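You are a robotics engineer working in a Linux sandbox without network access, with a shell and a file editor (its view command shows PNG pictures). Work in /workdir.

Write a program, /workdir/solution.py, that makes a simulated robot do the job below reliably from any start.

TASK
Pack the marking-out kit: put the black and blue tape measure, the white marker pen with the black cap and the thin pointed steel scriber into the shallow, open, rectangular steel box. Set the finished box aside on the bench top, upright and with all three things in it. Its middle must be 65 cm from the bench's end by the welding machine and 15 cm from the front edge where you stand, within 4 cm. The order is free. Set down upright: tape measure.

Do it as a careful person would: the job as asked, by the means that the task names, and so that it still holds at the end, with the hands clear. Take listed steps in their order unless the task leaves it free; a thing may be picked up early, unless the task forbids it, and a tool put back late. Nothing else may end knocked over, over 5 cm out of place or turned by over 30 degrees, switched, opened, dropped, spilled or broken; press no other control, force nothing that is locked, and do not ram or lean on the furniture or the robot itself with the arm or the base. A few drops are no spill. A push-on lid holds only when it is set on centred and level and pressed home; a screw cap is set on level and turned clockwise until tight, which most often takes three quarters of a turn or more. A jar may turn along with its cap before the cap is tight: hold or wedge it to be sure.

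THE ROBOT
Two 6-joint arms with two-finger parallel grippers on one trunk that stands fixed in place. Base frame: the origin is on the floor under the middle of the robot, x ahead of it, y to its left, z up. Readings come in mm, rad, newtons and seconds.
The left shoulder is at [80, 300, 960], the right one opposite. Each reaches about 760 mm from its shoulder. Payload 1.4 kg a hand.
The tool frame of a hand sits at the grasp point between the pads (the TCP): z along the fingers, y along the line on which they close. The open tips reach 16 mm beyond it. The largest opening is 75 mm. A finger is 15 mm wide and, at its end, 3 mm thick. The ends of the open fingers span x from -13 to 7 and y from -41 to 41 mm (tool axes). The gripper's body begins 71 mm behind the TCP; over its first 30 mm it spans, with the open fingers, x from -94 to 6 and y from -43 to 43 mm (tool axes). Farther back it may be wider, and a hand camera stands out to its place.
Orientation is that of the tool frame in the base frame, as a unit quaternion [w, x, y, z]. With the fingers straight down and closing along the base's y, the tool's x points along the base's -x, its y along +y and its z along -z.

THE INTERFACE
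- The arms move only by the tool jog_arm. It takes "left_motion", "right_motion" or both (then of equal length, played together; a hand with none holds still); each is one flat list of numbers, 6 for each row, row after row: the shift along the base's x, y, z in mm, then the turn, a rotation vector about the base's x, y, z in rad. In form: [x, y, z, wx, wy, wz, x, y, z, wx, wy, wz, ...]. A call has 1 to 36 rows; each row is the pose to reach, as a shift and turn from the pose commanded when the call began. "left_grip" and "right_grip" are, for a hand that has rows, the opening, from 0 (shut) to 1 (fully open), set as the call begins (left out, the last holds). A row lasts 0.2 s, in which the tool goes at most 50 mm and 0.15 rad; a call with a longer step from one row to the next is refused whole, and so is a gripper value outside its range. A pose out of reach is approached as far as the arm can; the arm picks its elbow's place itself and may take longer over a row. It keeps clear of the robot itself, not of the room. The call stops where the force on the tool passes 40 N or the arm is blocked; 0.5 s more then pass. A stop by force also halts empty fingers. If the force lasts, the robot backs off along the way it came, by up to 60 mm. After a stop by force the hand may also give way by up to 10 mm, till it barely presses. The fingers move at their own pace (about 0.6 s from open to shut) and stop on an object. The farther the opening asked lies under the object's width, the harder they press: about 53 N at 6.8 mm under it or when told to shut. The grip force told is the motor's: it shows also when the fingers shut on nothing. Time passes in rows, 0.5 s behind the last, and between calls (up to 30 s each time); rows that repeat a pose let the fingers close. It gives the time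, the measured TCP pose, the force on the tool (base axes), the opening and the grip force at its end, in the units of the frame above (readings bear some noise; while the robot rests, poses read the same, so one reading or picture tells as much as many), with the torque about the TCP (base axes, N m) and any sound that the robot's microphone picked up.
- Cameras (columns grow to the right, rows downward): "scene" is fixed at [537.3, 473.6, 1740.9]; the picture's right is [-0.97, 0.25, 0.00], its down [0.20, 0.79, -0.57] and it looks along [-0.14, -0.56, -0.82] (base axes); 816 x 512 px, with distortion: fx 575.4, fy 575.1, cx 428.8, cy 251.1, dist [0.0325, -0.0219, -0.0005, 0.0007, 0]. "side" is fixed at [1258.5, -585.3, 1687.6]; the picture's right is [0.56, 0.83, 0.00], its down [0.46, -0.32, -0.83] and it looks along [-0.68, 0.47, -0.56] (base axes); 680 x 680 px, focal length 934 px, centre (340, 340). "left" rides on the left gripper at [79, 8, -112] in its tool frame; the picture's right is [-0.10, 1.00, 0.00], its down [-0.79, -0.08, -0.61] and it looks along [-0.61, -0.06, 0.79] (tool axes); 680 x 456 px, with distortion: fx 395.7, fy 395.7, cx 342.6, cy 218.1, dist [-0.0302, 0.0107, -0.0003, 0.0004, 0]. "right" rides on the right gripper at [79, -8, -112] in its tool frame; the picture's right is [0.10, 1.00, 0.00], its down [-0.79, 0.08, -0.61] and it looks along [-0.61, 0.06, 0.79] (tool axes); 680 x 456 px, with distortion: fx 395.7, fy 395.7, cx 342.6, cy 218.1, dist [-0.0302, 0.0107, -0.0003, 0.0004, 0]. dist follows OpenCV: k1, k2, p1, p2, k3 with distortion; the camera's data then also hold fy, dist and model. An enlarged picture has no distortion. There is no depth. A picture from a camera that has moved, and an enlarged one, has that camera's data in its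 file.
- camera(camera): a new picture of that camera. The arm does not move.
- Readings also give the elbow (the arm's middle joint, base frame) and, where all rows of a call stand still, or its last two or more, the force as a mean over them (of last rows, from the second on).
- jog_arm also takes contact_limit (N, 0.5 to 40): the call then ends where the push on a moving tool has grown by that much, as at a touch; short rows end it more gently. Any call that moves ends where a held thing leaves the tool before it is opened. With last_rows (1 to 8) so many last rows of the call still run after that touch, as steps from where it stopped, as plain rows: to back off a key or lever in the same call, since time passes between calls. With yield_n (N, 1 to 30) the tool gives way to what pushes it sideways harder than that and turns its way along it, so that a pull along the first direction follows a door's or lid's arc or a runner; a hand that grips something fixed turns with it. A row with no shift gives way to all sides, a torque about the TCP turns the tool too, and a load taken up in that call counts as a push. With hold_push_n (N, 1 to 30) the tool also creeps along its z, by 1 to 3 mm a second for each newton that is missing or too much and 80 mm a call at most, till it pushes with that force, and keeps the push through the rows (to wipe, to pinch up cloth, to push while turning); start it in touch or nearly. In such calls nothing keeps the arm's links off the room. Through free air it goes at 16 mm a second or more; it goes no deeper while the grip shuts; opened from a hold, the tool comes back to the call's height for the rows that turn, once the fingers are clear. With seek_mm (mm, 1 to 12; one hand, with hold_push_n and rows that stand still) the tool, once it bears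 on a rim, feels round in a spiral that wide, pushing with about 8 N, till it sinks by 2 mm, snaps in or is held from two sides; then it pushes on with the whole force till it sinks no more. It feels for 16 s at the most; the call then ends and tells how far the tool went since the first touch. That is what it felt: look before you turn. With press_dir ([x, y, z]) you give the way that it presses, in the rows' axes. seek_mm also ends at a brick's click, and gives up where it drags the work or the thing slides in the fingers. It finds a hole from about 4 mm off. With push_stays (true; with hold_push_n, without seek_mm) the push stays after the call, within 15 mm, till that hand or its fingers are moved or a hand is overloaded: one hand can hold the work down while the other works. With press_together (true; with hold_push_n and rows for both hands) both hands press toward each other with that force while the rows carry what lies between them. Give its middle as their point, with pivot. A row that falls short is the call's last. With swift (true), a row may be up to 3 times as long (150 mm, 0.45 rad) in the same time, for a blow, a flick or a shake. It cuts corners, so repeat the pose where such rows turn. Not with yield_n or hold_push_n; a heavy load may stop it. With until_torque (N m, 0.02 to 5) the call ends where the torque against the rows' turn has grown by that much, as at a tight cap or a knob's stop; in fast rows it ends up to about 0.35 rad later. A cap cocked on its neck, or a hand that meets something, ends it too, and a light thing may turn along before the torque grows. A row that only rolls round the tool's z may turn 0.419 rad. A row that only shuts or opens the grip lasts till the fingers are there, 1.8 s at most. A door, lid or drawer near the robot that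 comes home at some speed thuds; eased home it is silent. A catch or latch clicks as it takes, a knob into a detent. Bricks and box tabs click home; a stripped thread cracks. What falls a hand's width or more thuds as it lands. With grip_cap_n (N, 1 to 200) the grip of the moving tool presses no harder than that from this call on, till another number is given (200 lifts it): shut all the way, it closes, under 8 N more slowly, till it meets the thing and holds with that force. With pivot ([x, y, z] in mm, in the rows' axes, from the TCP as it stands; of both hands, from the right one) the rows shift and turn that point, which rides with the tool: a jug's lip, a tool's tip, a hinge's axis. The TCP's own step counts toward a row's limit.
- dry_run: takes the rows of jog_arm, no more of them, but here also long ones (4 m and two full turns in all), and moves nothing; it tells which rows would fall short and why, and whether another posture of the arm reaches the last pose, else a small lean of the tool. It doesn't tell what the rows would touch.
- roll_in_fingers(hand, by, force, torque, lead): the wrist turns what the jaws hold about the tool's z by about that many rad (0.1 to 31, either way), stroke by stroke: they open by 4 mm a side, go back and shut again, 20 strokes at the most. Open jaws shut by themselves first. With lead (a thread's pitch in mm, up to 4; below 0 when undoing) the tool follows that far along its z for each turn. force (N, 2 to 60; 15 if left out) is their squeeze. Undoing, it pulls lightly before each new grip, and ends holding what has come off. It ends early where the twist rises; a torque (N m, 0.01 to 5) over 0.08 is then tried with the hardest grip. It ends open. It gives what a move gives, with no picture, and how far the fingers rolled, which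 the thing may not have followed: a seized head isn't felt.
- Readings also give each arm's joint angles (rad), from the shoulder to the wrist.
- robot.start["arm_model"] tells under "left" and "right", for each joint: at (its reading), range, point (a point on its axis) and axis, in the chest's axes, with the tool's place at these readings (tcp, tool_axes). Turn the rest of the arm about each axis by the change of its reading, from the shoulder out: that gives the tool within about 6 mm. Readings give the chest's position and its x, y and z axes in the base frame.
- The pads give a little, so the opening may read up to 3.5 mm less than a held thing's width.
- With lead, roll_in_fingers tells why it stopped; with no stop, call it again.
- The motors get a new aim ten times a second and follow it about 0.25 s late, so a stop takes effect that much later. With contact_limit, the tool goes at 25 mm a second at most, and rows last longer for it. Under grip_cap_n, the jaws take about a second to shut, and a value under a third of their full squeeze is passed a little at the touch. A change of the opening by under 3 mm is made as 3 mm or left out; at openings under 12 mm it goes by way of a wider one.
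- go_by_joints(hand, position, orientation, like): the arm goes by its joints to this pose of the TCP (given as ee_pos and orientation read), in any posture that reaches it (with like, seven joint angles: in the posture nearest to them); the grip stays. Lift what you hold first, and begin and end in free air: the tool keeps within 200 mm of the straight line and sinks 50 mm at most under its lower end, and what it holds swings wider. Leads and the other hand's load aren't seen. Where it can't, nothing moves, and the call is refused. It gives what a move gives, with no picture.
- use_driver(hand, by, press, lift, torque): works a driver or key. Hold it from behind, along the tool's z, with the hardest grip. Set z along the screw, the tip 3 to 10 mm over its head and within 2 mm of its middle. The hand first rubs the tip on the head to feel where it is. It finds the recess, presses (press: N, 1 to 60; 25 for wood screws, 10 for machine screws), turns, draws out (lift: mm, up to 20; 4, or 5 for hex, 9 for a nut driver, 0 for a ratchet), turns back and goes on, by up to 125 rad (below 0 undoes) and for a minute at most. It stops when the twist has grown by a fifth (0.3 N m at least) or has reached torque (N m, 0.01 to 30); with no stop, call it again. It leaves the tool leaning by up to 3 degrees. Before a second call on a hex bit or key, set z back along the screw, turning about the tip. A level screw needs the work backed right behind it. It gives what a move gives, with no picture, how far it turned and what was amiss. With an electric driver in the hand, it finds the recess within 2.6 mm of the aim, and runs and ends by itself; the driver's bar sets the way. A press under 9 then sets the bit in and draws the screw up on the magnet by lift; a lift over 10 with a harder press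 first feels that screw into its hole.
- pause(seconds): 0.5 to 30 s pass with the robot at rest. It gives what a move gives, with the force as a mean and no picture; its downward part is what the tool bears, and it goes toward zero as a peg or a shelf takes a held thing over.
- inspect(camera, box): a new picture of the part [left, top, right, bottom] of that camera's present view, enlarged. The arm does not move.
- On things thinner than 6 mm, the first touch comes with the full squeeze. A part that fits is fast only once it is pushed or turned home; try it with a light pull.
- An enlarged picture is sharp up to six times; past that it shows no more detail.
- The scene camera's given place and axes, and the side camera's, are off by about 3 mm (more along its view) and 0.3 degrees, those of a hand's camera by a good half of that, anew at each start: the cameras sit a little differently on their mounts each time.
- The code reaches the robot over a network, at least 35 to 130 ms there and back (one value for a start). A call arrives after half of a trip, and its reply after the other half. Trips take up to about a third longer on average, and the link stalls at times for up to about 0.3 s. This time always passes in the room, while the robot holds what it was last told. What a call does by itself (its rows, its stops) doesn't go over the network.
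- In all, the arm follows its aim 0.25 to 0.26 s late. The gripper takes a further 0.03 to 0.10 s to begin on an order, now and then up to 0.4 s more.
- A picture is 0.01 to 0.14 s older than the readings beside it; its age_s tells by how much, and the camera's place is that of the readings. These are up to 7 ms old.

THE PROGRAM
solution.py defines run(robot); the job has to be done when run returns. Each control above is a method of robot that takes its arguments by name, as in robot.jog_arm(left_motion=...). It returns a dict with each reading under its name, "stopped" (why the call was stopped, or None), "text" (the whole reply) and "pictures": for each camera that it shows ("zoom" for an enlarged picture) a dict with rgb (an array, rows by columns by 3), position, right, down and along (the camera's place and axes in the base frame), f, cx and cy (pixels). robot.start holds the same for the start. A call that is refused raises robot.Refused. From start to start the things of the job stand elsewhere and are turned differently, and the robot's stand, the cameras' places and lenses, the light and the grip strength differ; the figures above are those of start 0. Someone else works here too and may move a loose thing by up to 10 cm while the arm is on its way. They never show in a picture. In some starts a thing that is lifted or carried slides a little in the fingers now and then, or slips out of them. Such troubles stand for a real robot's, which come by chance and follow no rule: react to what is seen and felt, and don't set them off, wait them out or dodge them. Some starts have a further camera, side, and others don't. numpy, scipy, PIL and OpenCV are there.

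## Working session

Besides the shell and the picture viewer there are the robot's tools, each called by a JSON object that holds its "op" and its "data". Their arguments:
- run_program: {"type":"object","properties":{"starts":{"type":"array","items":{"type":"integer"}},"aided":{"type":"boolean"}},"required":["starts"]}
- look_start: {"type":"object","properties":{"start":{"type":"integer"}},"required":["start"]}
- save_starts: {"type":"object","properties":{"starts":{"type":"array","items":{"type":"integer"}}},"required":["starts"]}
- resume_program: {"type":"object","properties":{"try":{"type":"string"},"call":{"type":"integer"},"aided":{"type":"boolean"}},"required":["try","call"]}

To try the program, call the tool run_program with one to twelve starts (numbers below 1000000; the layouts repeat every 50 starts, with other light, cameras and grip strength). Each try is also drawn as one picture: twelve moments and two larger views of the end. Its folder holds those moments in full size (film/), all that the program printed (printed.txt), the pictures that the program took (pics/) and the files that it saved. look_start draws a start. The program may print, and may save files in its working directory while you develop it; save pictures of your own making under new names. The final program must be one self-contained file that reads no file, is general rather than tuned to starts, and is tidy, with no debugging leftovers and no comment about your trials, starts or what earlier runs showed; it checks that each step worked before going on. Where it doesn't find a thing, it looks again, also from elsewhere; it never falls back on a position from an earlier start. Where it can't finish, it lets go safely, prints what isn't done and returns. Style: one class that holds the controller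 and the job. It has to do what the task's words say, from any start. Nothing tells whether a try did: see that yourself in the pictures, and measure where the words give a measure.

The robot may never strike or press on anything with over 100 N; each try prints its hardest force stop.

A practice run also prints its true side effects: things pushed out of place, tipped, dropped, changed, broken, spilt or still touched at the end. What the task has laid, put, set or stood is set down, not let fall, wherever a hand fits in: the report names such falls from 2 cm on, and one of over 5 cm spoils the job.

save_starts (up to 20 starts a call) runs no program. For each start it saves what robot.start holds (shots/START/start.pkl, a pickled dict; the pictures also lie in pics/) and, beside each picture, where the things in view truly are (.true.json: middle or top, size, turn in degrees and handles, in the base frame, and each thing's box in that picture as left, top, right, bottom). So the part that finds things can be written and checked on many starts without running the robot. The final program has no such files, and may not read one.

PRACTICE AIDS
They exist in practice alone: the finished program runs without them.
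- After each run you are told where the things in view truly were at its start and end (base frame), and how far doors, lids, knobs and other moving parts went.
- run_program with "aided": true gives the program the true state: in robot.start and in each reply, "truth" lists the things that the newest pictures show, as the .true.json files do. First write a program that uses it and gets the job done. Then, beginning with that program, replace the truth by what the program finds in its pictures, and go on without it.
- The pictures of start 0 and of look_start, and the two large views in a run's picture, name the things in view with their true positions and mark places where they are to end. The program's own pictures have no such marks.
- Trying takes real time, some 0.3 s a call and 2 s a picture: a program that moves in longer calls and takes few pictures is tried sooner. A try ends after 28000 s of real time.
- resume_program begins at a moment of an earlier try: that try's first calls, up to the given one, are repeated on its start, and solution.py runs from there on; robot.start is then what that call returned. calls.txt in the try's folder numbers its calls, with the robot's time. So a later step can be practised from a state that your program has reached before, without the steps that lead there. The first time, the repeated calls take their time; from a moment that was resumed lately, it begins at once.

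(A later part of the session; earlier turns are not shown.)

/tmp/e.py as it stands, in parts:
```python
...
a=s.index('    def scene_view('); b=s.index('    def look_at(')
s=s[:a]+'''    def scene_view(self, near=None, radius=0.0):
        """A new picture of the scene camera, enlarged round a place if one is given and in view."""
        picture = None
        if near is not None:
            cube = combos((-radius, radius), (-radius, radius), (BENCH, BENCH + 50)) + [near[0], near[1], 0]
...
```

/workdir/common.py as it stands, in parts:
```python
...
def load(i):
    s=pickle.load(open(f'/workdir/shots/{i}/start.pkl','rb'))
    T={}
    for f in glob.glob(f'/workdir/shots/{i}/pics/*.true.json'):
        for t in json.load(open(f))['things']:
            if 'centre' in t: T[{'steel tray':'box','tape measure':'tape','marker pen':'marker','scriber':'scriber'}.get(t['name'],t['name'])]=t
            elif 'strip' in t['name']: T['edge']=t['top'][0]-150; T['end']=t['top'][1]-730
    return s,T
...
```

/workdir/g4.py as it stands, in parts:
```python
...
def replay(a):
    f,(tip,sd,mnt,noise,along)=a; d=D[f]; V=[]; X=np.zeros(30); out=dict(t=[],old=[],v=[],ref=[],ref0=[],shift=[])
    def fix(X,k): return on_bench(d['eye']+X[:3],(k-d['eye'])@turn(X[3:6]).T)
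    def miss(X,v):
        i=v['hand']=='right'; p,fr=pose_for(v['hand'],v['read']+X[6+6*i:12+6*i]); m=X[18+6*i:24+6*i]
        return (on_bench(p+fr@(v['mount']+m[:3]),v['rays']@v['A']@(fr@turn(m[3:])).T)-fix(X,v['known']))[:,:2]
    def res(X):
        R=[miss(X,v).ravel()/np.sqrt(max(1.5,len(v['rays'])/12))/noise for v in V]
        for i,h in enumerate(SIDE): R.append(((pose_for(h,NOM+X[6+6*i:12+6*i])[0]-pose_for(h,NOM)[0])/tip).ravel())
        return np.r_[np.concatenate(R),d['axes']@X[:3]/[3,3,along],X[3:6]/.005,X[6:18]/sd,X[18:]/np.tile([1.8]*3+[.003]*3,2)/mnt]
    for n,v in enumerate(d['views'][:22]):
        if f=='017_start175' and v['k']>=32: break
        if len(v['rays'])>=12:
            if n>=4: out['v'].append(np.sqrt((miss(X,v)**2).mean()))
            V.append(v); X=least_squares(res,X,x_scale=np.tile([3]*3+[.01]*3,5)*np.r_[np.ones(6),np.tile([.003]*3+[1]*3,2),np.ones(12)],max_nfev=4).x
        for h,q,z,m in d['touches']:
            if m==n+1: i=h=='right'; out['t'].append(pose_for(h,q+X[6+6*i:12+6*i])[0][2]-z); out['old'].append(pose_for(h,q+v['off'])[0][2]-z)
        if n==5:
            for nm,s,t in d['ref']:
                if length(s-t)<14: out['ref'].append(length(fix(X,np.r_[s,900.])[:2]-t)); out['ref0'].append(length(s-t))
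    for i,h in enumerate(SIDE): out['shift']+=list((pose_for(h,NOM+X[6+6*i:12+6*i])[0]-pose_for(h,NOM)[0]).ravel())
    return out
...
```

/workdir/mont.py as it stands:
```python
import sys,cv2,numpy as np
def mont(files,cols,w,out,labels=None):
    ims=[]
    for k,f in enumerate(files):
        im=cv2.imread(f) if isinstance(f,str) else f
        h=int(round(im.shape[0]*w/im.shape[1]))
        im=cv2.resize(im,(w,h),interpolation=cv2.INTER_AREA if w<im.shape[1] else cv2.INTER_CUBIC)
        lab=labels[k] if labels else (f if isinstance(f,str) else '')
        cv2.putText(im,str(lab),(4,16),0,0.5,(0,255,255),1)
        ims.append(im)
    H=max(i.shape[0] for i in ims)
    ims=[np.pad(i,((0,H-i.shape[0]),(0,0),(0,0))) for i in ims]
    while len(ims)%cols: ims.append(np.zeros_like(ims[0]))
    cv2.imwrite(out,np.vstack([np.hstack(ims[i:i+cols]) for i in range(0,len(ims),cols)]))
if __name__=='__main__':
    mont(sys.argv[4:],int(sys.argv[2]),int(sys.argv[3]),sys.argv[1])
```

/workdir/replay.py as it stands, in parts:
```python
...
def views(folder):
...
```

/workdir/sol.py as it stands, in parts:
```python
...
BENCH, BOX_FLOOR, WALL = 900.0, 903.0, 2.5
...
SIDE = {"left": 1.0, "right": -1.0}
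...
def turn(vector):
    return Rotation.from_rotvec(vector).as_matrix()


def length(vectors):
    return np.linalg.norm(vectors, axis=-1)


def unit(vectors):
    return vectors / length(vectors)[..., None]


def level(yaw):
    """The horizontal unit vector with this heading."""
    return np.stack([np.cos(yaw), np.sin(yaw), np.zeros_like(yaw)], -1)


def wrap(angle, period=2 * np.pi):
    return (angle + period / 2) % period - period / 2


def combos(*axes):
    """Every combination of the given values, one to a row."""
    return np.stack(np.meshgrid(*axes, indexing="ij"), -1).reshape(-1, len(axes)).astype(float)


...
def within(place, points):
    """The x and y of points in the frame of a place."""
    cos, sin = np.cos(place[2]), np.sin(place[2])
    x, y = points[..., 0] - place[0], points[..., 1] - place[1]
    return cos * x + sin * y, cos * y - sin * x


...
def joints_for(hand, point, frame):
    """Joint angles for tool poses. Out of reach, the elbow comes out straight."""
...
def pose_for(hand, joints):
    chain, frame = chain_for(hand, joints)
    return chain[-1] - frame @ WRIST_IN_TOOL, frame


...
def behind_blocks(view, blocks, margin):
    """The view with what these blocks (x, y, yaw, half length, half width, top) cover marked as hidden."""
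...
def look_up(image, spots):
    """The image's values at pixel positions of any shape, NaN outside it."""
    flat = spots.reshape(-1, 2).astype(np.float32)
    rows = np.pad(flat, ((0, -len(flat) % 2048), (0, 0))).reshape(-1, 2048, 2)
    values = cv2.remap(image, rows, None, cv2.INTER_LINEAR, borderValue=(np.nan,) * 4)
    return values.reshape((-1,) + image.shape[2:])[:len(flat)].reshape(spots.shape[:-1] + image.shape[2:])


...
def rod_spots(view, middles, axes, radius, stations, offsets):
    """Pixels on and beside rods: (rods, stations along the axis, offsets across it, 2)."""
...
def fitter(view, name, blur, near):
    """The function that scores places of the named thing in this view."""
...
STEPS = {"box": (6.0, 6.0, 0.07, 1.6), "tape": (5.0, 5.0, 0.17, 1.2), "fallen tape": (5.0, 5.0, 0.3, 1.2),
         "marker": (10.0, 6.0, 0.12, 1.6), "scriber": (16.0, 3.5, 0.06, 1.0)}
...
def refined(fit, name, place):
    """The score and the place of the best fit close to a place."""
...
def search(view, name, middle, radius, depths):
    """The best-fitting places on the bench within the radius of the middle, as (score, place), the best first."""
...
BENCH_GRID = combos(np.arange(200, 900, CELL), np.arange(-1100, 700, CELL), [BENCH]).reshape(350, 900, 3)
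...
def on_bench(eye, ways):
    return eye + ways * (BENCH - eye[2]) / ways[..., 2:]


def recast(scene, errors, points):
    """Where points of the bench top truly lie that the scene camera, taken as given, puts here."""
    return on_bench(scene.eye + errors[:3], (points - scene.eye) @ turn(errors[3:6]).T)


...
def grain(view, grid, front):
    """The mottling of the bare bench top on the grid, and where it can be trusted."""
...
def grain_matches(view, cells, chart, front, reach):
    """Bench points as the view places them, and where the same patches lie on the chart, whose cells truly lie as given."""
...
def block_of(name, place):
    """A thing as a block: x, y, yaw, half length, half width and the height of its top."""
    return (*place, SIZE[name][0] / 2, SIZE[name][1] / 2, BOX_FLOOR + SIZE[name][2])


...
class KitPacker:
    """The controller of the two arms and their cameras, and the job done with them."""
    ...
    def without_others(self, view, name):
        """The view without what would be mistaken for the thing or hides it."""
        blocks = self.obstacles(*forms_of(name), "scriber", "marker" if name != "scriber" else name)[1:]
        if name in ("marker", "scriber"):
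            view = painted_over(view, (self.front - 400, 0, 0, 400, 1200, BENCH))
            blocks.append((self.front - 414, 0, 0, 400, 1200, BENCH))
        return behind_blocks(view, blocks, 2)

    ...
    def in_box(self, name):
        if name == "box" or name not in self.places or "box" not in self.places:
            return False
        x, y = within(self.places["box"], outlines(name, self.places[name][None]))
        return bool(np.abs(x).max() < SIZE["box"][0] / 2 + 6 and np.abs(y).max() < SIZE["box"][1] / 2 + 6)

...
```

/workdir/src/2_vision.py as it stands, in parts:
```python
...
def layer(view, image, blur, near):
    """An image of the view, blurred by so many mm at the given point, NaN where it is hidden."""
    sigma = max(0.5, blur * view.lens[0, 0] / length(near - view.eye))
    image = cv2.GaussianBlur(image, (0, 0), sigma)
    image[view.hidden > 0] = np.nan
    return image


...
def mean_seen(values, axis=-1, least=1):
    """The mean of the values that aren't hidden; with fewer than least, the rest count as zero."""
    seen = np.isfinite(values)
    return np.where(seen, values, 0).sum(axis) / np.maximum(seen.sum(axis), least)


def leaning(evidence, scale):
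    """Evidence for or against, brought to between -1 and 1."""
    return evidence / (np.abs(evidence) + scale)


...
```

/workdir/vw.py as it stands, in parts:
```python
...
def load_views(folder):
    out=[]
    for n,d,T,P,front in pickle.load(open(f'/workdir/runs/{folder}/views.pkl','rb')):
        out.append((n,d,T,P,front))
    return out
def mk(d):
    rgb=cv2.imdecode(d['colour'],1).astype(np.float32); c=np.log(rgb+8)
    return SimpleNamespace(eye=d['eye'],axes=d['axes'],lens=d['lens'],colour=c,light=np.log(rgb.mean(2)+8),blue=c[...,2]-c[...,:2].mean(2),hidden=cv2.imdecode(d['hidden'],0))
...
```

```bash
cd /workdir; cat > g1.py <<'E'
from vw import *
import glob,os,re,json
from multiprocessing import Pool
cv2.setNumThreads(1)
def one(f):
    L=open(f'runs/{f}/log.txt').read(); V=load_views(f); front=V[6][4]
    v=mk(V[0][1]); P=V[1][3]
    if 'box' in P: v=behind_blocks(v,[block_of('box',P['box'])],10)
    marks,seen=grain(v,BENCH_GRID,front)
    for k in range(1,5):
        c,t=grain(mk(V[k][1]),BENCH_GRID,front); marks,seen=np.where(t>0,c,marks),np.maximum(seen,t)
    out=[]; touches=[]; off={}; q=None; sc=np.zeros(6); ref=[]
    for l in L.split('\n'):
        m=re.search(r'calibrate (\w+) -> (\w+) (\[.*?\])( scene (\[.*\]))?',l)
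        if m:
            off[m[1]]=np.radians(eval(m[3])); cal=m[2]=='True'
            if m[5]: sc=np.array(eval(m[5]))*np.r_[1,1,1,[np.pi/180]*3]
        m=re.search(r'^\s*reach_for (\w+) (scriber|marker) .*-> (\[.*\])',l)
        if m: h,q=m[1],np.array(eval(m[3]))
        m=re.search(r'touch \[(.*?)\]',l)
        if m and q is not None:
            t=np.array(eval(m[1])); p,fr=pose_for(h,q); touches.append((h,joints_for(h,p+t,fr)-off[h],p[2],len(out))); q=None
        m=re.search(r'hand_view (\w+) .*view (\d+) call (\d+)',l)
        if m and len(out)<45:
            hand,k,c=m[1],int(m[2]),int(m[3]); J=json.load(open(sorted(glob.glob(f'runs/{f}/pics/*_{hand}.json'))[1+sum(o['hand']==hand for o in out)])); w=mk(V[k][1])
            eye,axes=np.array(J['position']),np.array([J[x] for x in('right','down','along')])
            u,_,vt=np.linalg.svd(axes); axes=u@vt
            s=SIDE[hand]
            A=np.array([[-.1*s,1,0],[-.79,-.08*s,-.61],[-.61,-.06*s,.79]]); u,_,vt=np.linalg.svd(A); A=u@vt
            mount=np.array([79,8*s,-112.]); fr=axes.T@A; read=joints_for(hand,eye-fr@mount,fr)
            rays=known=np.zeros((0,3))
            if cal:
                se,kn=grain_matches(behind_blocks(w,[block_of(n,p) for n,p in V[k][3].items()],6),recast(v,sc,BENCH_GRID),(marks,seen),front,10)
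                g=length(se-recast(v,sc,kn))<5; rays,known=(se[g]-w.eye)@w.axes.T,kn[g]
            out.append(dict(hand=hand,k=k,read=read,A=A,mount=mount,rays=rays,known=known,off=off[hand],cal=cal,sc=sc,age=J['age_s']))
    # things as the uncorrected scene camera places them, against the truth
    for n,d,T,P,_ in V[11:22]:
        if n=='scene_view':
            w=mk(d); w.eye=v.eye; w.axes=None
    j=KitPacker.__new__(KitPacker); j.front=front
    n,d,T,P,_=V[0]; j.places={}
    for name in ('box','tape','marker'):
        s,p=refined(fitter(mk(d),name,STEPS[name][3]/2,T[name]),name,T[name][:3]); s,p=refined(fitter(mk(d),name,STEPS[name][3]/2,T[name]),name,p)
        if s>0.75: ref.append((name,p[:2],T[name][:2]))
    return f,dict(views=out,touches=touches,eye=v.eye,axes=v.axes,ref=ref)
if __name__=='__main__':
    F=sorted(os.path.basename(os.path.dirname(p)) for pat in sys.argv[2:] for p in glob.glob(f'runs/{pat}/views.pkl'))
    with Pool(2) as p: pickle.dump(dict(p.map(one,F)),open(sys.argv[1],'wb'))
E
cp g.pkl g17.pkl; time python3 g1.py g18.pkl '018*'; cat > g6.py <<'E'
from sol import *
import pickle,sys
np.set_printoptions(linewidth=200,suppress=True)
D=pickle.load(open('g18.pkl','rb'))
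d=D[sys.argv[1]]; sc=SimpleNamespace(eye=d['eye'])
print([(n,(s-t).round(1)) for n,s,t in d['ref']])
for v in d['views'][:int(sys.argv[2])]:
    if len(v['rays'])<12: print(v['k'],v['hand'],'-'); continue
    def miss(x):
        p,fr=pose_for(v['hand'],v['read']); fr2=turn(x[3:])@fr
        return (on_bench(p+fr@v['mount']+x[:3],v['rays']@v['A']@fr2.T)-v['known'])[:,:2].ravel()
    r=least_squares(miss,np.zeros(6),x_scale=[3]*3+[.01]*3); C=np.linalg.inv(r.jac.T@r.jac)*np.mean(r.fun**2)
    p,fr=pose_for(v['hand'],v['read']); tip=(p+fr@v['mount']+r.x[:3]-turn(r.x[3:])@fr@v['mount'])-p
    print(v['k'],v['hand'][0],len(v['rays']),'rms %.1f'%np.sqrt(np.mean(r.fun**2)),'q',v['read'].round(2),'cam',r.x[:3].round(0),'rot',np.degrees(r.x[3:]).round(1),'tip',tip.round(0),'sd',np.sqrt(np.diag(C))[:3].round(1),v['age'])
E
python3 g6.py 018_start183 22
```

```text
[('box', array([3.6, 1.1])), ('tape', array([4.6, 2.8])), ('marker', array([3. , 1.3]))]
5 l 106 rms 0.8 q [-0.19  0.61  0.87  1.32  0.44  1.92] cam [-8.  0. 16.] rot [ 0.6 -4.1 -0.9] tip [ 1.  2. 17.] sd [0.6 0.4 0.3] 0.114
6 l 41 rms 1.5 q [-0.14  0.78  0.58  1.44 -0.3  -1.71] cam [-13.  -3.   2.] rot [ 1.  -4.6 -0.4] tip [-3. -1.  7.] sd [2.3 2.9 2. ] 0.107
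7 r 88 rms 1.0 q [ 0.48  0.69  0.71  1.36 -0.4  -1.6 ] cam [10.  1.  1.] rot [-2.2  1.7  0.1] tip [ 6. -4. -1.] sd [1.  0.7 0.5] 0.138
8 r 32 rms 0.4 q [-0.38  0.68  0.77  1.34  0.47  1.93] cam [10.  4. -9.] rot [0.1 2.3 0.6] tip [  5.   4. -10.] sd [2.2 2.9 0.8] 0.129
9 right -
10 right -
22 l 61 rms 1.0 q [-0.35  0.33  1.24  1.43  0.42  1.56] cam [-9. -2. 17.] rot [ 0.3 -4.2 -0.8] tip [ 1. -1. 17.] sd [1.4 1.4 1.5] 0.118
23 left -
24 l 45 rms 1.6 q [-0.31  0.74  0.88  1.17 -0.42  0.94] cam [ 7.  2. 12.] rot [ 0.2 -3.  -1.3] tip [ 7.  2. 13.] sd [2.2 1.1 1.5] 0.126
27 l 58 rms 0.8 q [-0.68  0.59  0.94  1.39  0.46  1.75] cam [-17.  -4.  10.] rot [-1.6 -4.8 -0.5] tip [-6. -8. 11.] sd [0.9 1.  1.3] 0.126
30 l 46 rms 0.6 q [-0.55  0.42  1.13  1.36  0.34  1.85] cam [-17.  -3.  14.] rot [-0.8 -5.3 -0.8] tip [-5. -5. 14.] sd [1.2 1.1 1.5] 0.124
31 l 47 rms 1.3 q [-0.2   0.57  1.15  1.12 -0.45  1.09] cam [ 4.  1. 10.] rot [ 0.9 -4.  -1.3] tip [ 5.  2. 10.] sd [1.4 0.7 1.1] 0.115
33 l 52 rms 1.4 q [-0.29  0.76  0.82  1.21 -0.45  0.96] cam [8. 3. 7.] rot [ 0.1 -3.8 -1.6] tip [8. 3. 8.] sd [1.8 0.9 1.2] 0.109
36 l 28 rms 1.3 q [-0.13  0.52  1.02  1.31 -0.46 -1.95] cam [-11.  -7.   8.] rot [ 1.8 -4.6 -0.5] tip [ 0. -3. 10.] sd [2.3 5.5 1.6] 0.116
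40 l 82 rms 0.7 q [-0.21  0.69  0.83  1.2   0.38  1.85] cam [-9.  1. 15.] rot [ 0.5 -4.1 -0.7] tip [-0.  2. 16.] sd [0.8 0.9 0.3] 0.11
41 left -
42 l 24 rms 0.8 q [-0.1   0.86  0.71  1.28 -0.9   1.24] cam [4. 6. 6.] rot [ 1.2 -4.4 -1. ] tip [2. 6. 4.] sd [1.6 1.3 1.1] 0.135
45 l 44 rms 1.6 q [-0.11  0.59  0.9   1.37 -0.47 -1.94] cam [-13.   2.   6.] rot [ 0.7 -5.1 -1.1] tip [-1.  4.  9.] sd [2.1 3.8 1.6] 0.106
48 r 96 rms 1.0 q [ 0.36  0.61  0.84  1.38 -0.45 -1.76] cam [ 8. -2. -1.] rot [-1.3  1.5  0.1] tip [ 4. -5. -2.] sd [0.9 0.8 0.4] 0.113
49 r 48 rms 1.9 q [-0.17  0.66  0.91  1.15  0.79 -1.26] cam [ 7. -1. -4.] rot [-0.5  2.7  0.3] tip [ 6. -1. -8.] sd [1.5 1.3 0.8] 0.14
52 r 94 rms 1.1 q [ 0.37  0.55  0.94  1.33 -0.46 -1.75] cam [ 6. -3. -2.] rot [-1.2  1.2  0. ] tip [ 3. -6. -2.] sd [0.9 0.8 0.5] 0.125
53 r 54 rms 1.7 q [-0.12  0.61  0.97  1.1   0.68 -1.15] cam [ 8. -1. -2.] rot [-1.   2.6  0.5] tip [ 6. -1. -7.] sd [1.1 0.9 0.6] 0.112
real	0m13.321s
user	0m24.246s
sys	0m1.045s
```

```bash
cd /workdir; cat > g5.py <<'E'
from sol import *
import pickle,sys
from multiprocessing import Pool
D={**pickle.load(open('g17.pkl','rb')),**pickle.load(open('g18.pkl','rb'))}
NOM=np.array([(-.4,.7,1.1,1.0,0,0),(.4,.7,1.1,1.0,0,0)])
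def replay(a):
    f,(tip,sd,noise,walk,freeze,tn)=a; d=D[f]; X=np.zeros(18); out=dict(t=[],t2=[],v=[],ref=[],ref0=[],end=[]); along=6
    def fix(X,k): return on_bench(d['eye']+X[:3],(k-d['eye'])@turn(X[3:6]).T)
    def miss(X,v):
        i=v['hand']=='right'; p,fr=pose_for(v['hand'],v['read']+X[6+6*i:12+6*i])
        return (on_bench(p+fr@v['mount'],v['rays']@v['A']@fr.T)-fix(X,v['known']))[:,:2]
    def prior(X):
        R=[((pose_for(h,NOM+X[6+6*i:12+6*i])[0]-pose_for(h,NOM)[0])/tip).ravel() for i,h in enumerate(SIDE)]
        return np.r_[np.concatenate(R),d['axes']@X[:3]/[3,3,along],X[3:6]/.005,X[6:18]/sd]
    J=least_squares(prior,X).jac; C=np.linalg.inv(J.T@J); xs=np.r_[[3]*3,[.01]*15]; touched=set()
    def update(fun):
        nonlocal X,C
        F=np.linalg.cholesky(np.linalg.inv(C+np.diag(np.r_[np.zeros(6),np.full(12,walk**2)]))).T; X0=X
        r=least_squares(lambda X:np.r_[fun(X),F@(X-X0)],X,x_scale=xs); X=r.x; C=np.linalg.inv(r.jac.T@r.jac)
    for n,v in enumerate(d['views'][:34]):
        if f=='017_start175' and v['k']>=32: break
        if n==freeze:
            I=np.linalg.inv(C); I[:6,:6]+=np.diag([1e4]*3+[1e10]*3); C=np.linalg.inv(I)
        if len(v['rays'])>=12:
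            if n>=6: out['v'].append(np.sqrt((miss(X,v)**2).mean()))
            update(lambda X:miss(X,v).ravel()/np.sqrt(max(1.5,len(v['rays'])/12))/noise)
        for h,q,z,m in d['touches']:
            if m==n+1 and not(f=='018_start183' and 9<m<14):
                i=h=='right'; g=lambda X:pose_for(h,q+X[6+6*i:12+6*i])[0][2:]-z
                out['t2' if h in touched else 't'].append(g(X)[0]); touched.add(h)
                if tn: update(lambda X:g(X)/tn)
        if n==5:
            for nm,s,t in d['ref']:
                if length(s-t)<14: out['ref'].append(length(fix(X,np.r_[s,900.])[:2]-t)); out['ref0'].append(length(s-t))
    for nm,s,t in d['ref']:
        if length(s-t)<14: out['end'].append(length(fix(X,np.r_[s,900.])[:2]-t))
    return out
if __name__=='__main__':
    for cfg in eval(sys.argv[1]):
        with Pool(2) as p: R=p.map(replay,[(f,cfg) for f in D])
        g=lambda k:np.concatenate([r[k] for r in R]); rms=lambda k:np.sqrt((g(k)**2).mean())
        print(cfg,*['%s %.1f±%.1f max %.0f'%(k,g(k).mean(),g(k).std(),abs(g(k)).max()) for k in('t','t2')],'next',np.percentile(g('v'),[50,90,99]).round(1),'things %.1f end %.1f (raw %.1f)'%(rms('ref'),rms('end'),rms('ref0')),flush=True)
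E
export OMP_NUM_THREADS=1 OPENBLAS_NUM_THREADS=1; time python3 g5.py '[(4,.04,3,.0007,99,0),(4,.04,3,.0007,6,0),(4,.04,3,.0007,6,2),(4,.04,3,.002,6,2),(4,.04,5,.0007,6,2),(4,.04,5,.002,99,2),(3,.04,5,.002,6,2),(4,.04,3,.002,0,2),(4,.04,3,.004,6,2)]'
```

```text
(4, 0.04, 3, 0.0007, 99, 0) t 0.6±2.3 max 11 t2 -1.4±1.9 max 6 next [ 2.9  7.3 15.8] things 5.1 end 9.0 (raw 6.2)
(4, 0.04, 3, 0.0007, 6, 0) t 1.0±3.0 max 13 t2 -1.1±3.1 max 8 next [ 3.1  8.5 17.8] things 5.1 end 5.1 (raw 6.2)
(4, 0.04, 3, 0.0007, 6, 2) t 1.0±3.0 max 13 t2 -1.1±3.0 max 8 next [ 3.1  8.6 17.2] things 5.1 end 5.1 (raw 6.2)
(4, 0.04, 3, 0.002, 6, 2) t 0.9±2.8 max 12 t2 -1.1±3.0 max 7 next [ 3.2  8.6 17.3] things 4.7 end 4.7 (raw 6.2)
(4, 0.04, 5, 0.0007, 6, 2) t 0.7±2.5 max 10 t2 -1.4±2.9 max 8 next [ 3.1  8.6 17.6] things 4.6 end 4.6 (raw 6.2)
(4, 0.04, 5, 0.002, 99, 2) t 0.5±2.2 max 10 t2 -1.3±2.0 max 5 next [ 3.   7.8 16.9] things 4.5 end 6.2 (raw 6.2)
(3, 0.04, 5, 0.002, 6, 2) t 0.7±2.3 max 9 t2 -1.3±2.8 max 7 next [ 3.1  8.9 18.1] things 4.5 end 4.5 (raw 6.2)
(4, 0.04, 3, 0.002, 0, 2) t 0.5±3.1 max 8 t2 -1.6±3.8 max 10 next [ 3.9 10.2 22.6] things 6.2 end 6.2 (raw 6.2)
(4, 0.04, 3, 0.004, 6, 2) t 0.7±2.8 max 12 t2 -1.1±3.3 max 8 next [ 3.5  9.2 18.3] things 4.3 end 4.3 (raw 6.2)
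real	0m35.342s
user	1m8.885s
sys	0m0.196s
```

```bash
cd /workdir; rm /tmp/set_scriber.pkl; python3 - <<'E'
import ev2,glob,os,pickle
from multiprocessing import Pool
F=[os.path.basename(os.path.dirname(p)) for p in sorted(glob.glob('runs/01[6-9]*/views.pkl')) if '017_start175' not in p]
with Pool(2) as p: D=sum(p.map(ev2.collect,[(f,'scriber') for f in F]),[])
D=[x for x in D if x[7]>0.9 and (x[2]=='h' or x[3]['lens'][0,0]>900)]
pickle.dump(D,open('/tmp/set_scriber.pkl','wb')); print(len(D))
E
cat > t3.py <<'E'
from vw import *
import sol
D=pickle.load(open('/tmp/set_scriber.pkl','rb')); ims=[];labs=[]; seen=set(); S=[]
for f,k,n,d,t,P,front,vis,_ in D:
    j=KitPacker.__new__(KitPacker); j.front=front; j.places=dict(P); v=mk(d); w=j.without_others(v,'scriber')
    if (f,n,j.in_box('scriber')) in seen: continue
    seen.add((f,n,j.in_box('scriber')))
    r=search(w,'scriber',t[:2],30,(0,999)); s,p=r[0]; flip=abs(wrap(p[2]-t[2]))>1.5; a,c=within(t,p)
    q=np.r_[t[:2]+c*level(t[2]+np.pi/2)[:2],t[2]]
    u=rod_spots(v,np.r_[q[:2],906.5][None],level(q[2:]),0.1,np.arange(-110,110,.5),np.arange(-18,18,.5))[0]
    im=np.nan_to_num(look_up(v.light,u)).T; im=np.clip((im-np.median(im))*130+150,0,255).astype(np.uint8); im=cv2.cvtColor(im,cv2.COLOR_GRAY2BGR)
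    for e,col in((-75,(0,255,0)),(75,(0,255,0)),(a+75*(-1 if flip else 1),(0,0,255))): cv2.line(im,(int(220+2*e),60),(int(220+2*e),71),col,1)
    ims.append(im); labs.append('%s:%d%s %.2f %s %d'%(f[2:3]+'_'+f[9:],k,n,s,'FLIP' if flip else '',a))
print(len(ims)); o=np.argsort([-(('FLIP' in l)*100+abs(int(l.split()[-1]))) for l in labs])[:64]
mont([ims[i] for i in o],4,440,'v/a.png',[labs[i] for i in o])
E
python3 t3.py
```

```text
272
98
```

View /workdir/v/a.png

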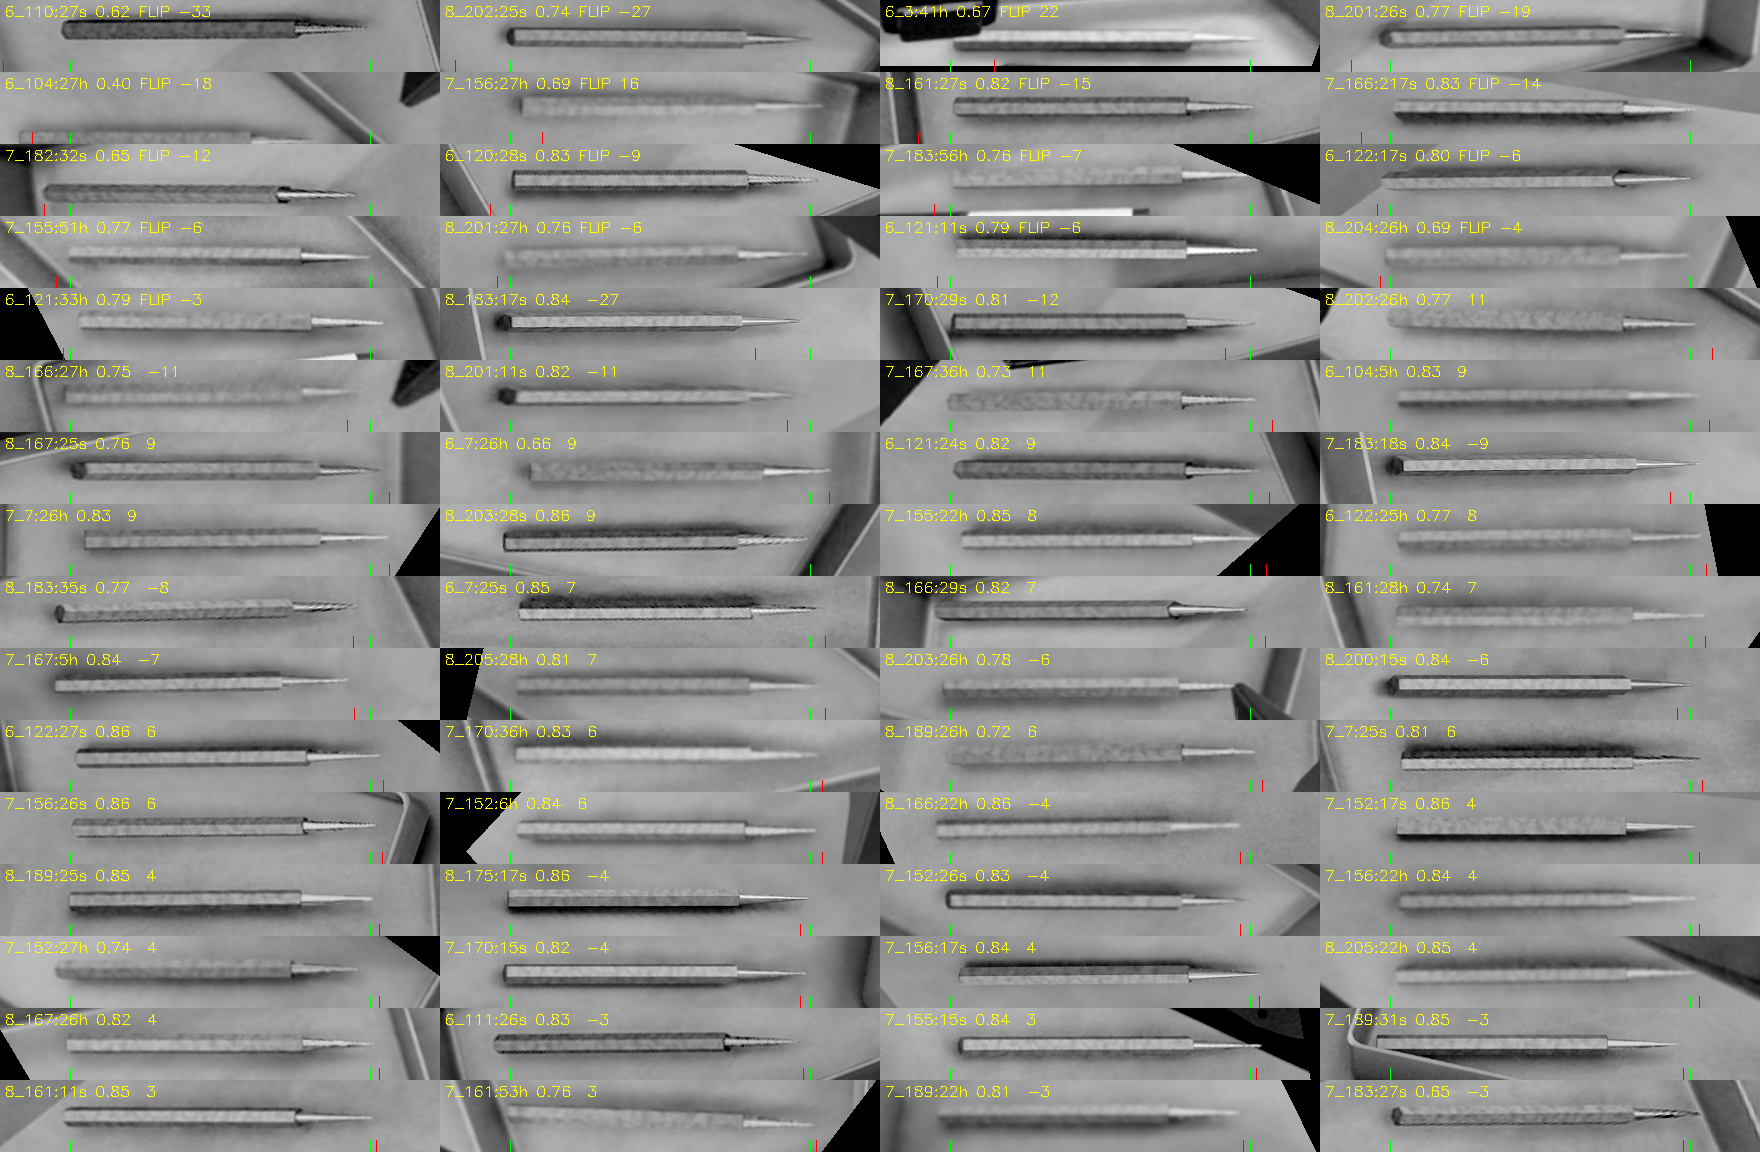

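```bash
cd /workdir; cat > s1.py <<'E'
import os
A=eval(os.environ.get('A','(0.3,0.3,0.7,0)'))
def scriber_fit(view, light, middles, axes):
    stations = np.array([-92.0, -80, 83, 94, 50, 61, -70, 37, -58, -45, -31, -17, -3, 11, 25])
    values = look_up(light, rod_spots(view, middles, axes, 4.5, stations, np.arange(-3, 4) * 3.3))
    ridges = np.clip(values[..., 1:-1] - (values[..., :-2] + values[..., 2:]) / 2, -0.3, 0.3) * np.float32([0.5, 1, 1, 1, 0.5])
    strength = (ridges * unit(mean_seen(ridges[:, 6:], 1) + 1e-6)[:, None]).sum(-1)
    usual = mean_seen(strength[:, 6:], least=6)
    uneven = mean_seen(np.abs(strength[:, 6:] - usual[:, None]))
    short = mean_seen(np.maximum(usual[:, None] - strength[:, 6:8], 0))
    other = np.abs(strength[:, :4]) * (1 - A[3]) + A[3] * length(ridges[:, :4])
    beyond = np.maximum(mean_seen(other[:, :2]), mean_seen(other[:, 2:]))
    shoulder = mean_seen(np.maximum(strength[:, 4:6], 0))
    lopsided = np.abs(mean_seen(values[:, 6:, 0] - values[:, 6:, -1]))
    handle = usual - uneven - A[0] * short - A[1] * shoulder - A[2] * beyond - 0.25 * np.maximum(lopsided - 0.2, 0)

    ends = np.array([-70.0, -62, -54, 27, 35, 46, 54, 62, 70])
    values = look_up(light, rod_spots(view, middles, axes, 1.0, ends, np.array([-15.0, -7, -4.5, -1.3, 1.3, 4.5, 7, 15])))
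    bright = np.maximum(values[:, 5:, 3], values[:, 5:, 4]) - np.maximum(values[:, 5:, 2], values[:, 5:, 5])
    shadow = np.maximum(values[..., 0], values[..., 7]) - values[..., 1:7].min(2)
    taper = mean_seen(shadow[:, :5]) - mean_seen(shadow[:, 5:])
    taper *= np.isfinite(shadow[:, 5:]).any(1)
    point = mean_seen(np.clip(bright, -0.3, 0.3), least=2)
    return 0.6 * leaning(handle, 0.07) + 0.2 * leaning(point, 0.05) + 0.2 * leaning(taper, 0.08)
E
export OMP_NUM_THREADS=1 OPENBLAS_NUM_THREADS=1; python3 ev3.py scriber 0; for A in '(0.4,0.0,0.7,0)' '(0.4,0.25,0.7,0.3)'; do echo $A; A=$A python3 ev3.py scriber 0 s1.py; done
```

```text
('h', False) 28 true [0.7  0.71 0.76 0.84] false [0.34 0.58 0.63 0.65] margin [0.19 0.21 0.25] along [ 3. 13. 24.] across [2. 6.] yaw [0.4 0.8 0.9] flip 0
('h', True) 87 true [0.35 0.53 0.65 0.76] false [0.44 0.62 0.67 0.71] margin [-0.09  0.03  0.11] along [ 6. 18. 38.] across [3. 7.] yaw [0.7 1.8 3.1] flip 21
('s', False) 83 true [0.76 0.79 0.81 0.84] false [0.36 0.62 0.66 0.77] margin [0.06 0.16 0.22] along [ 2. 11. 22.] across [3. 6.] yaw [0.5 0.9 0.9] flip 8
('s', True) 68 true [0.   0.6  0.68 0.82] false [0.46 0.62 0.66 0.73] margin [-0.24 -0.03  0.18] along [ 6. 21. 31.] across [3. 8.] yaw [0.4 1.4 1.8] flip 17
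(0.4,0.0,0.7,0)
('h', False) 28 true [0.69 0.71 0.76 0.84] false [0.42 0.7  0.73 0.75] margin [0.08 0.1  0.14] along [ 3. 15. 25.] across [2. 6.] yaw [0.4 0.8 1. ] flip 0
('h', True) 87 true [0.45 0.5  0.64 0.76] false [0.49 0.67 0.72 0.75] margin [-0.05  0.03  0.07] along [ 6. 26. 38.] across [3. 8.] yaw [0.6 2.2 4.5] flip 21
('s', False) 83 true [0.77 0.79 0.81 0.84] false [0.4  0.67 0.73 0.81] margin [0.02 0.09 0.17] along [ 1. 11. 18.] across [4. 6.] yaw [0.3 0.9 1.4] flip 7
('s', True) 68 true [0.34 0.64 0.72 0.82] false [0.54 0.65 0.7  0.79] margin [-0.11  0.08  0.14] along [ 6. 29. 38.] across [3. 7.] yaw [0.5 1.3 1.7] flip 15
(0.4,0.25,0.7,0.3)
('h', False) 28 true [0.66 0.68 0.74 0.82] false [0.4  0.63 0.68 0.68] margin [0.14 0.15 0.2 ] along [ 3. 12. 17.] across [2. 6.] yaw [0.5 1.2 1.6] flip 0
('h', True) 87 true [0.   0.39 0.61 0.75] false [0.46 0.63 0.67 0.71] margin [-0.46 -0.02  0.07] along [ 6. 25. 36.] across [3. 8.] yaw [0.5 2.2 3.9] flip 20
('s', False) 83 true [0.66 0.76 0.79 0.83] false [0.35 0.63 0.69 0.79] margin [0.04 0.14 0.19] along [ 2. 12. 17.] across [3. 6.] yaw [0.3 0.9 1.3] flip 8
('s', True) 68 true [0.29 0.51 0.67 0.81] false [0.46 0.61 0.68 0.74] margin [-0.1   0.03  0.09] along [ 6. 33. 38.] across [3. 7.] yaw [0.6 1.1 1.8] flip 17
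```

```bash
cd /workdir; cat > s2.py <<'E'
import os
A=eval(os.environ.get('A','(0,)'))
def end_to_end(view, place):
    stations, spine = np.arange(-115.0, 116), np.r_[place[:2], BENCH + 6]
    values = look_up(layer(view, view.light, 0.5, spine), rod_spots(view, spine[None], level(place[2:]), 4.5, stations, np.arange(-12, 13.0)))[0]
    ridges = np.nan_to_num(np.clip(values[:, 3:-3] - (values[:, :-6] + values[:, 6:]) / 2, -0.3, 0.3))
    shift, way = combos(np.arange(-40, 41), (1, -1)).T
    own = (stations - shift[:, None]) * way[:, None]
    parts = [(own > low) & (own < high) for low, high in A]
    best = sum(((part @ ridges) ** 2).sum(1) / part.sum(1) for part in parts).argmax()
    return np.r_[(spine + shift[best] * level(place[2]))[:2], place[2] + np.pi * (way[best] < 0)]
search0=search
def search(view,name,*a):
    return [(s,end_to_end(view,p) if i<1 else p) for i,(s,p) in enumerate(search0(view,name,*a))]
E
export OMP_NUM_THREADS=1 OPENBLAS_NUM_THREADS=1; for A in '((-75,42),(42,72))' '((-75,42),(42,57),(57,72))'; do echo $A; A=$A python3 ev3.py scriber 0 s2.py; done
```

```text
((-75,42),(42,72))
('h', False) 28 true [0.7  0.71 0.76 0.84] false [0.34 0.58 0.63 0.65] margin [0.19 0.21 0.25] along [2. 6. 7.] across [2. 6.] yaw [0.4 0.8 0.9] flip 0
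('h', True) 87 true [0.35 0.53 0.65 0.76] false [0.44 0.62 0.67 0.71] margin [-0.09  0.03  0.11] along [ 3.  6. 24.] across [3. 8.] yaw [0.7 1.8 3.1] flip 9
('s', False) 83 true [0.76 0.79 0.81 0.84] false [0.36 0.62 0.66 0.77] margin [0.06 0.16 0.22] along [1. 4. 5.] across [3. 6.] yaw [0.5 0.9 0.9] flip 1
('s', True) 68 true [0.   0.63 0.68 0.82] false [0.46 0.62 0.65 0.68] margin [-0.24  0.1   0.19] along [ 2.  7. 32.] across [3. 8.] yaw [0.4 1.4 1.7] flip 9
((-75,42),(42,57),(57,72))
('h', False) 28 true [0.7  0.71 0.76 0.84] false [0.34 0.58 0.63 0.65] margin [0.19 0.21 0.25] along [3. 6. 9.] across [2. 6.] yaw [0.4 0.8 0.9] flip 1
('h', True) 87 true [0.41 0.53 0.65 0.76] false [0.44 0.62 0.67 0.71] margin [-0.09  0.04  0.11] along [ 3.  7. 24.] across [3. 8.] yaw [0.7 1.8 3.1] flip 10
('s', False) 83 true [0.76 0.79 0.81 0.84] false [0.36 0.62 0.66 0.77] margin [0.06 0.16 0.22] along [ 2.  4. 18.] across [3. 6.] yaw [0.5 0.9 0.9] flip 5
('s', True) 68 true [0.   0.63 0.68 0.82] false [0.46 0.62 0.65 0.68] margin [-0.24  0.1   0.19] along [ 2.  7. 32.] across [3. 8.] yaw [0.4 1.4 1.7] flip 8
```

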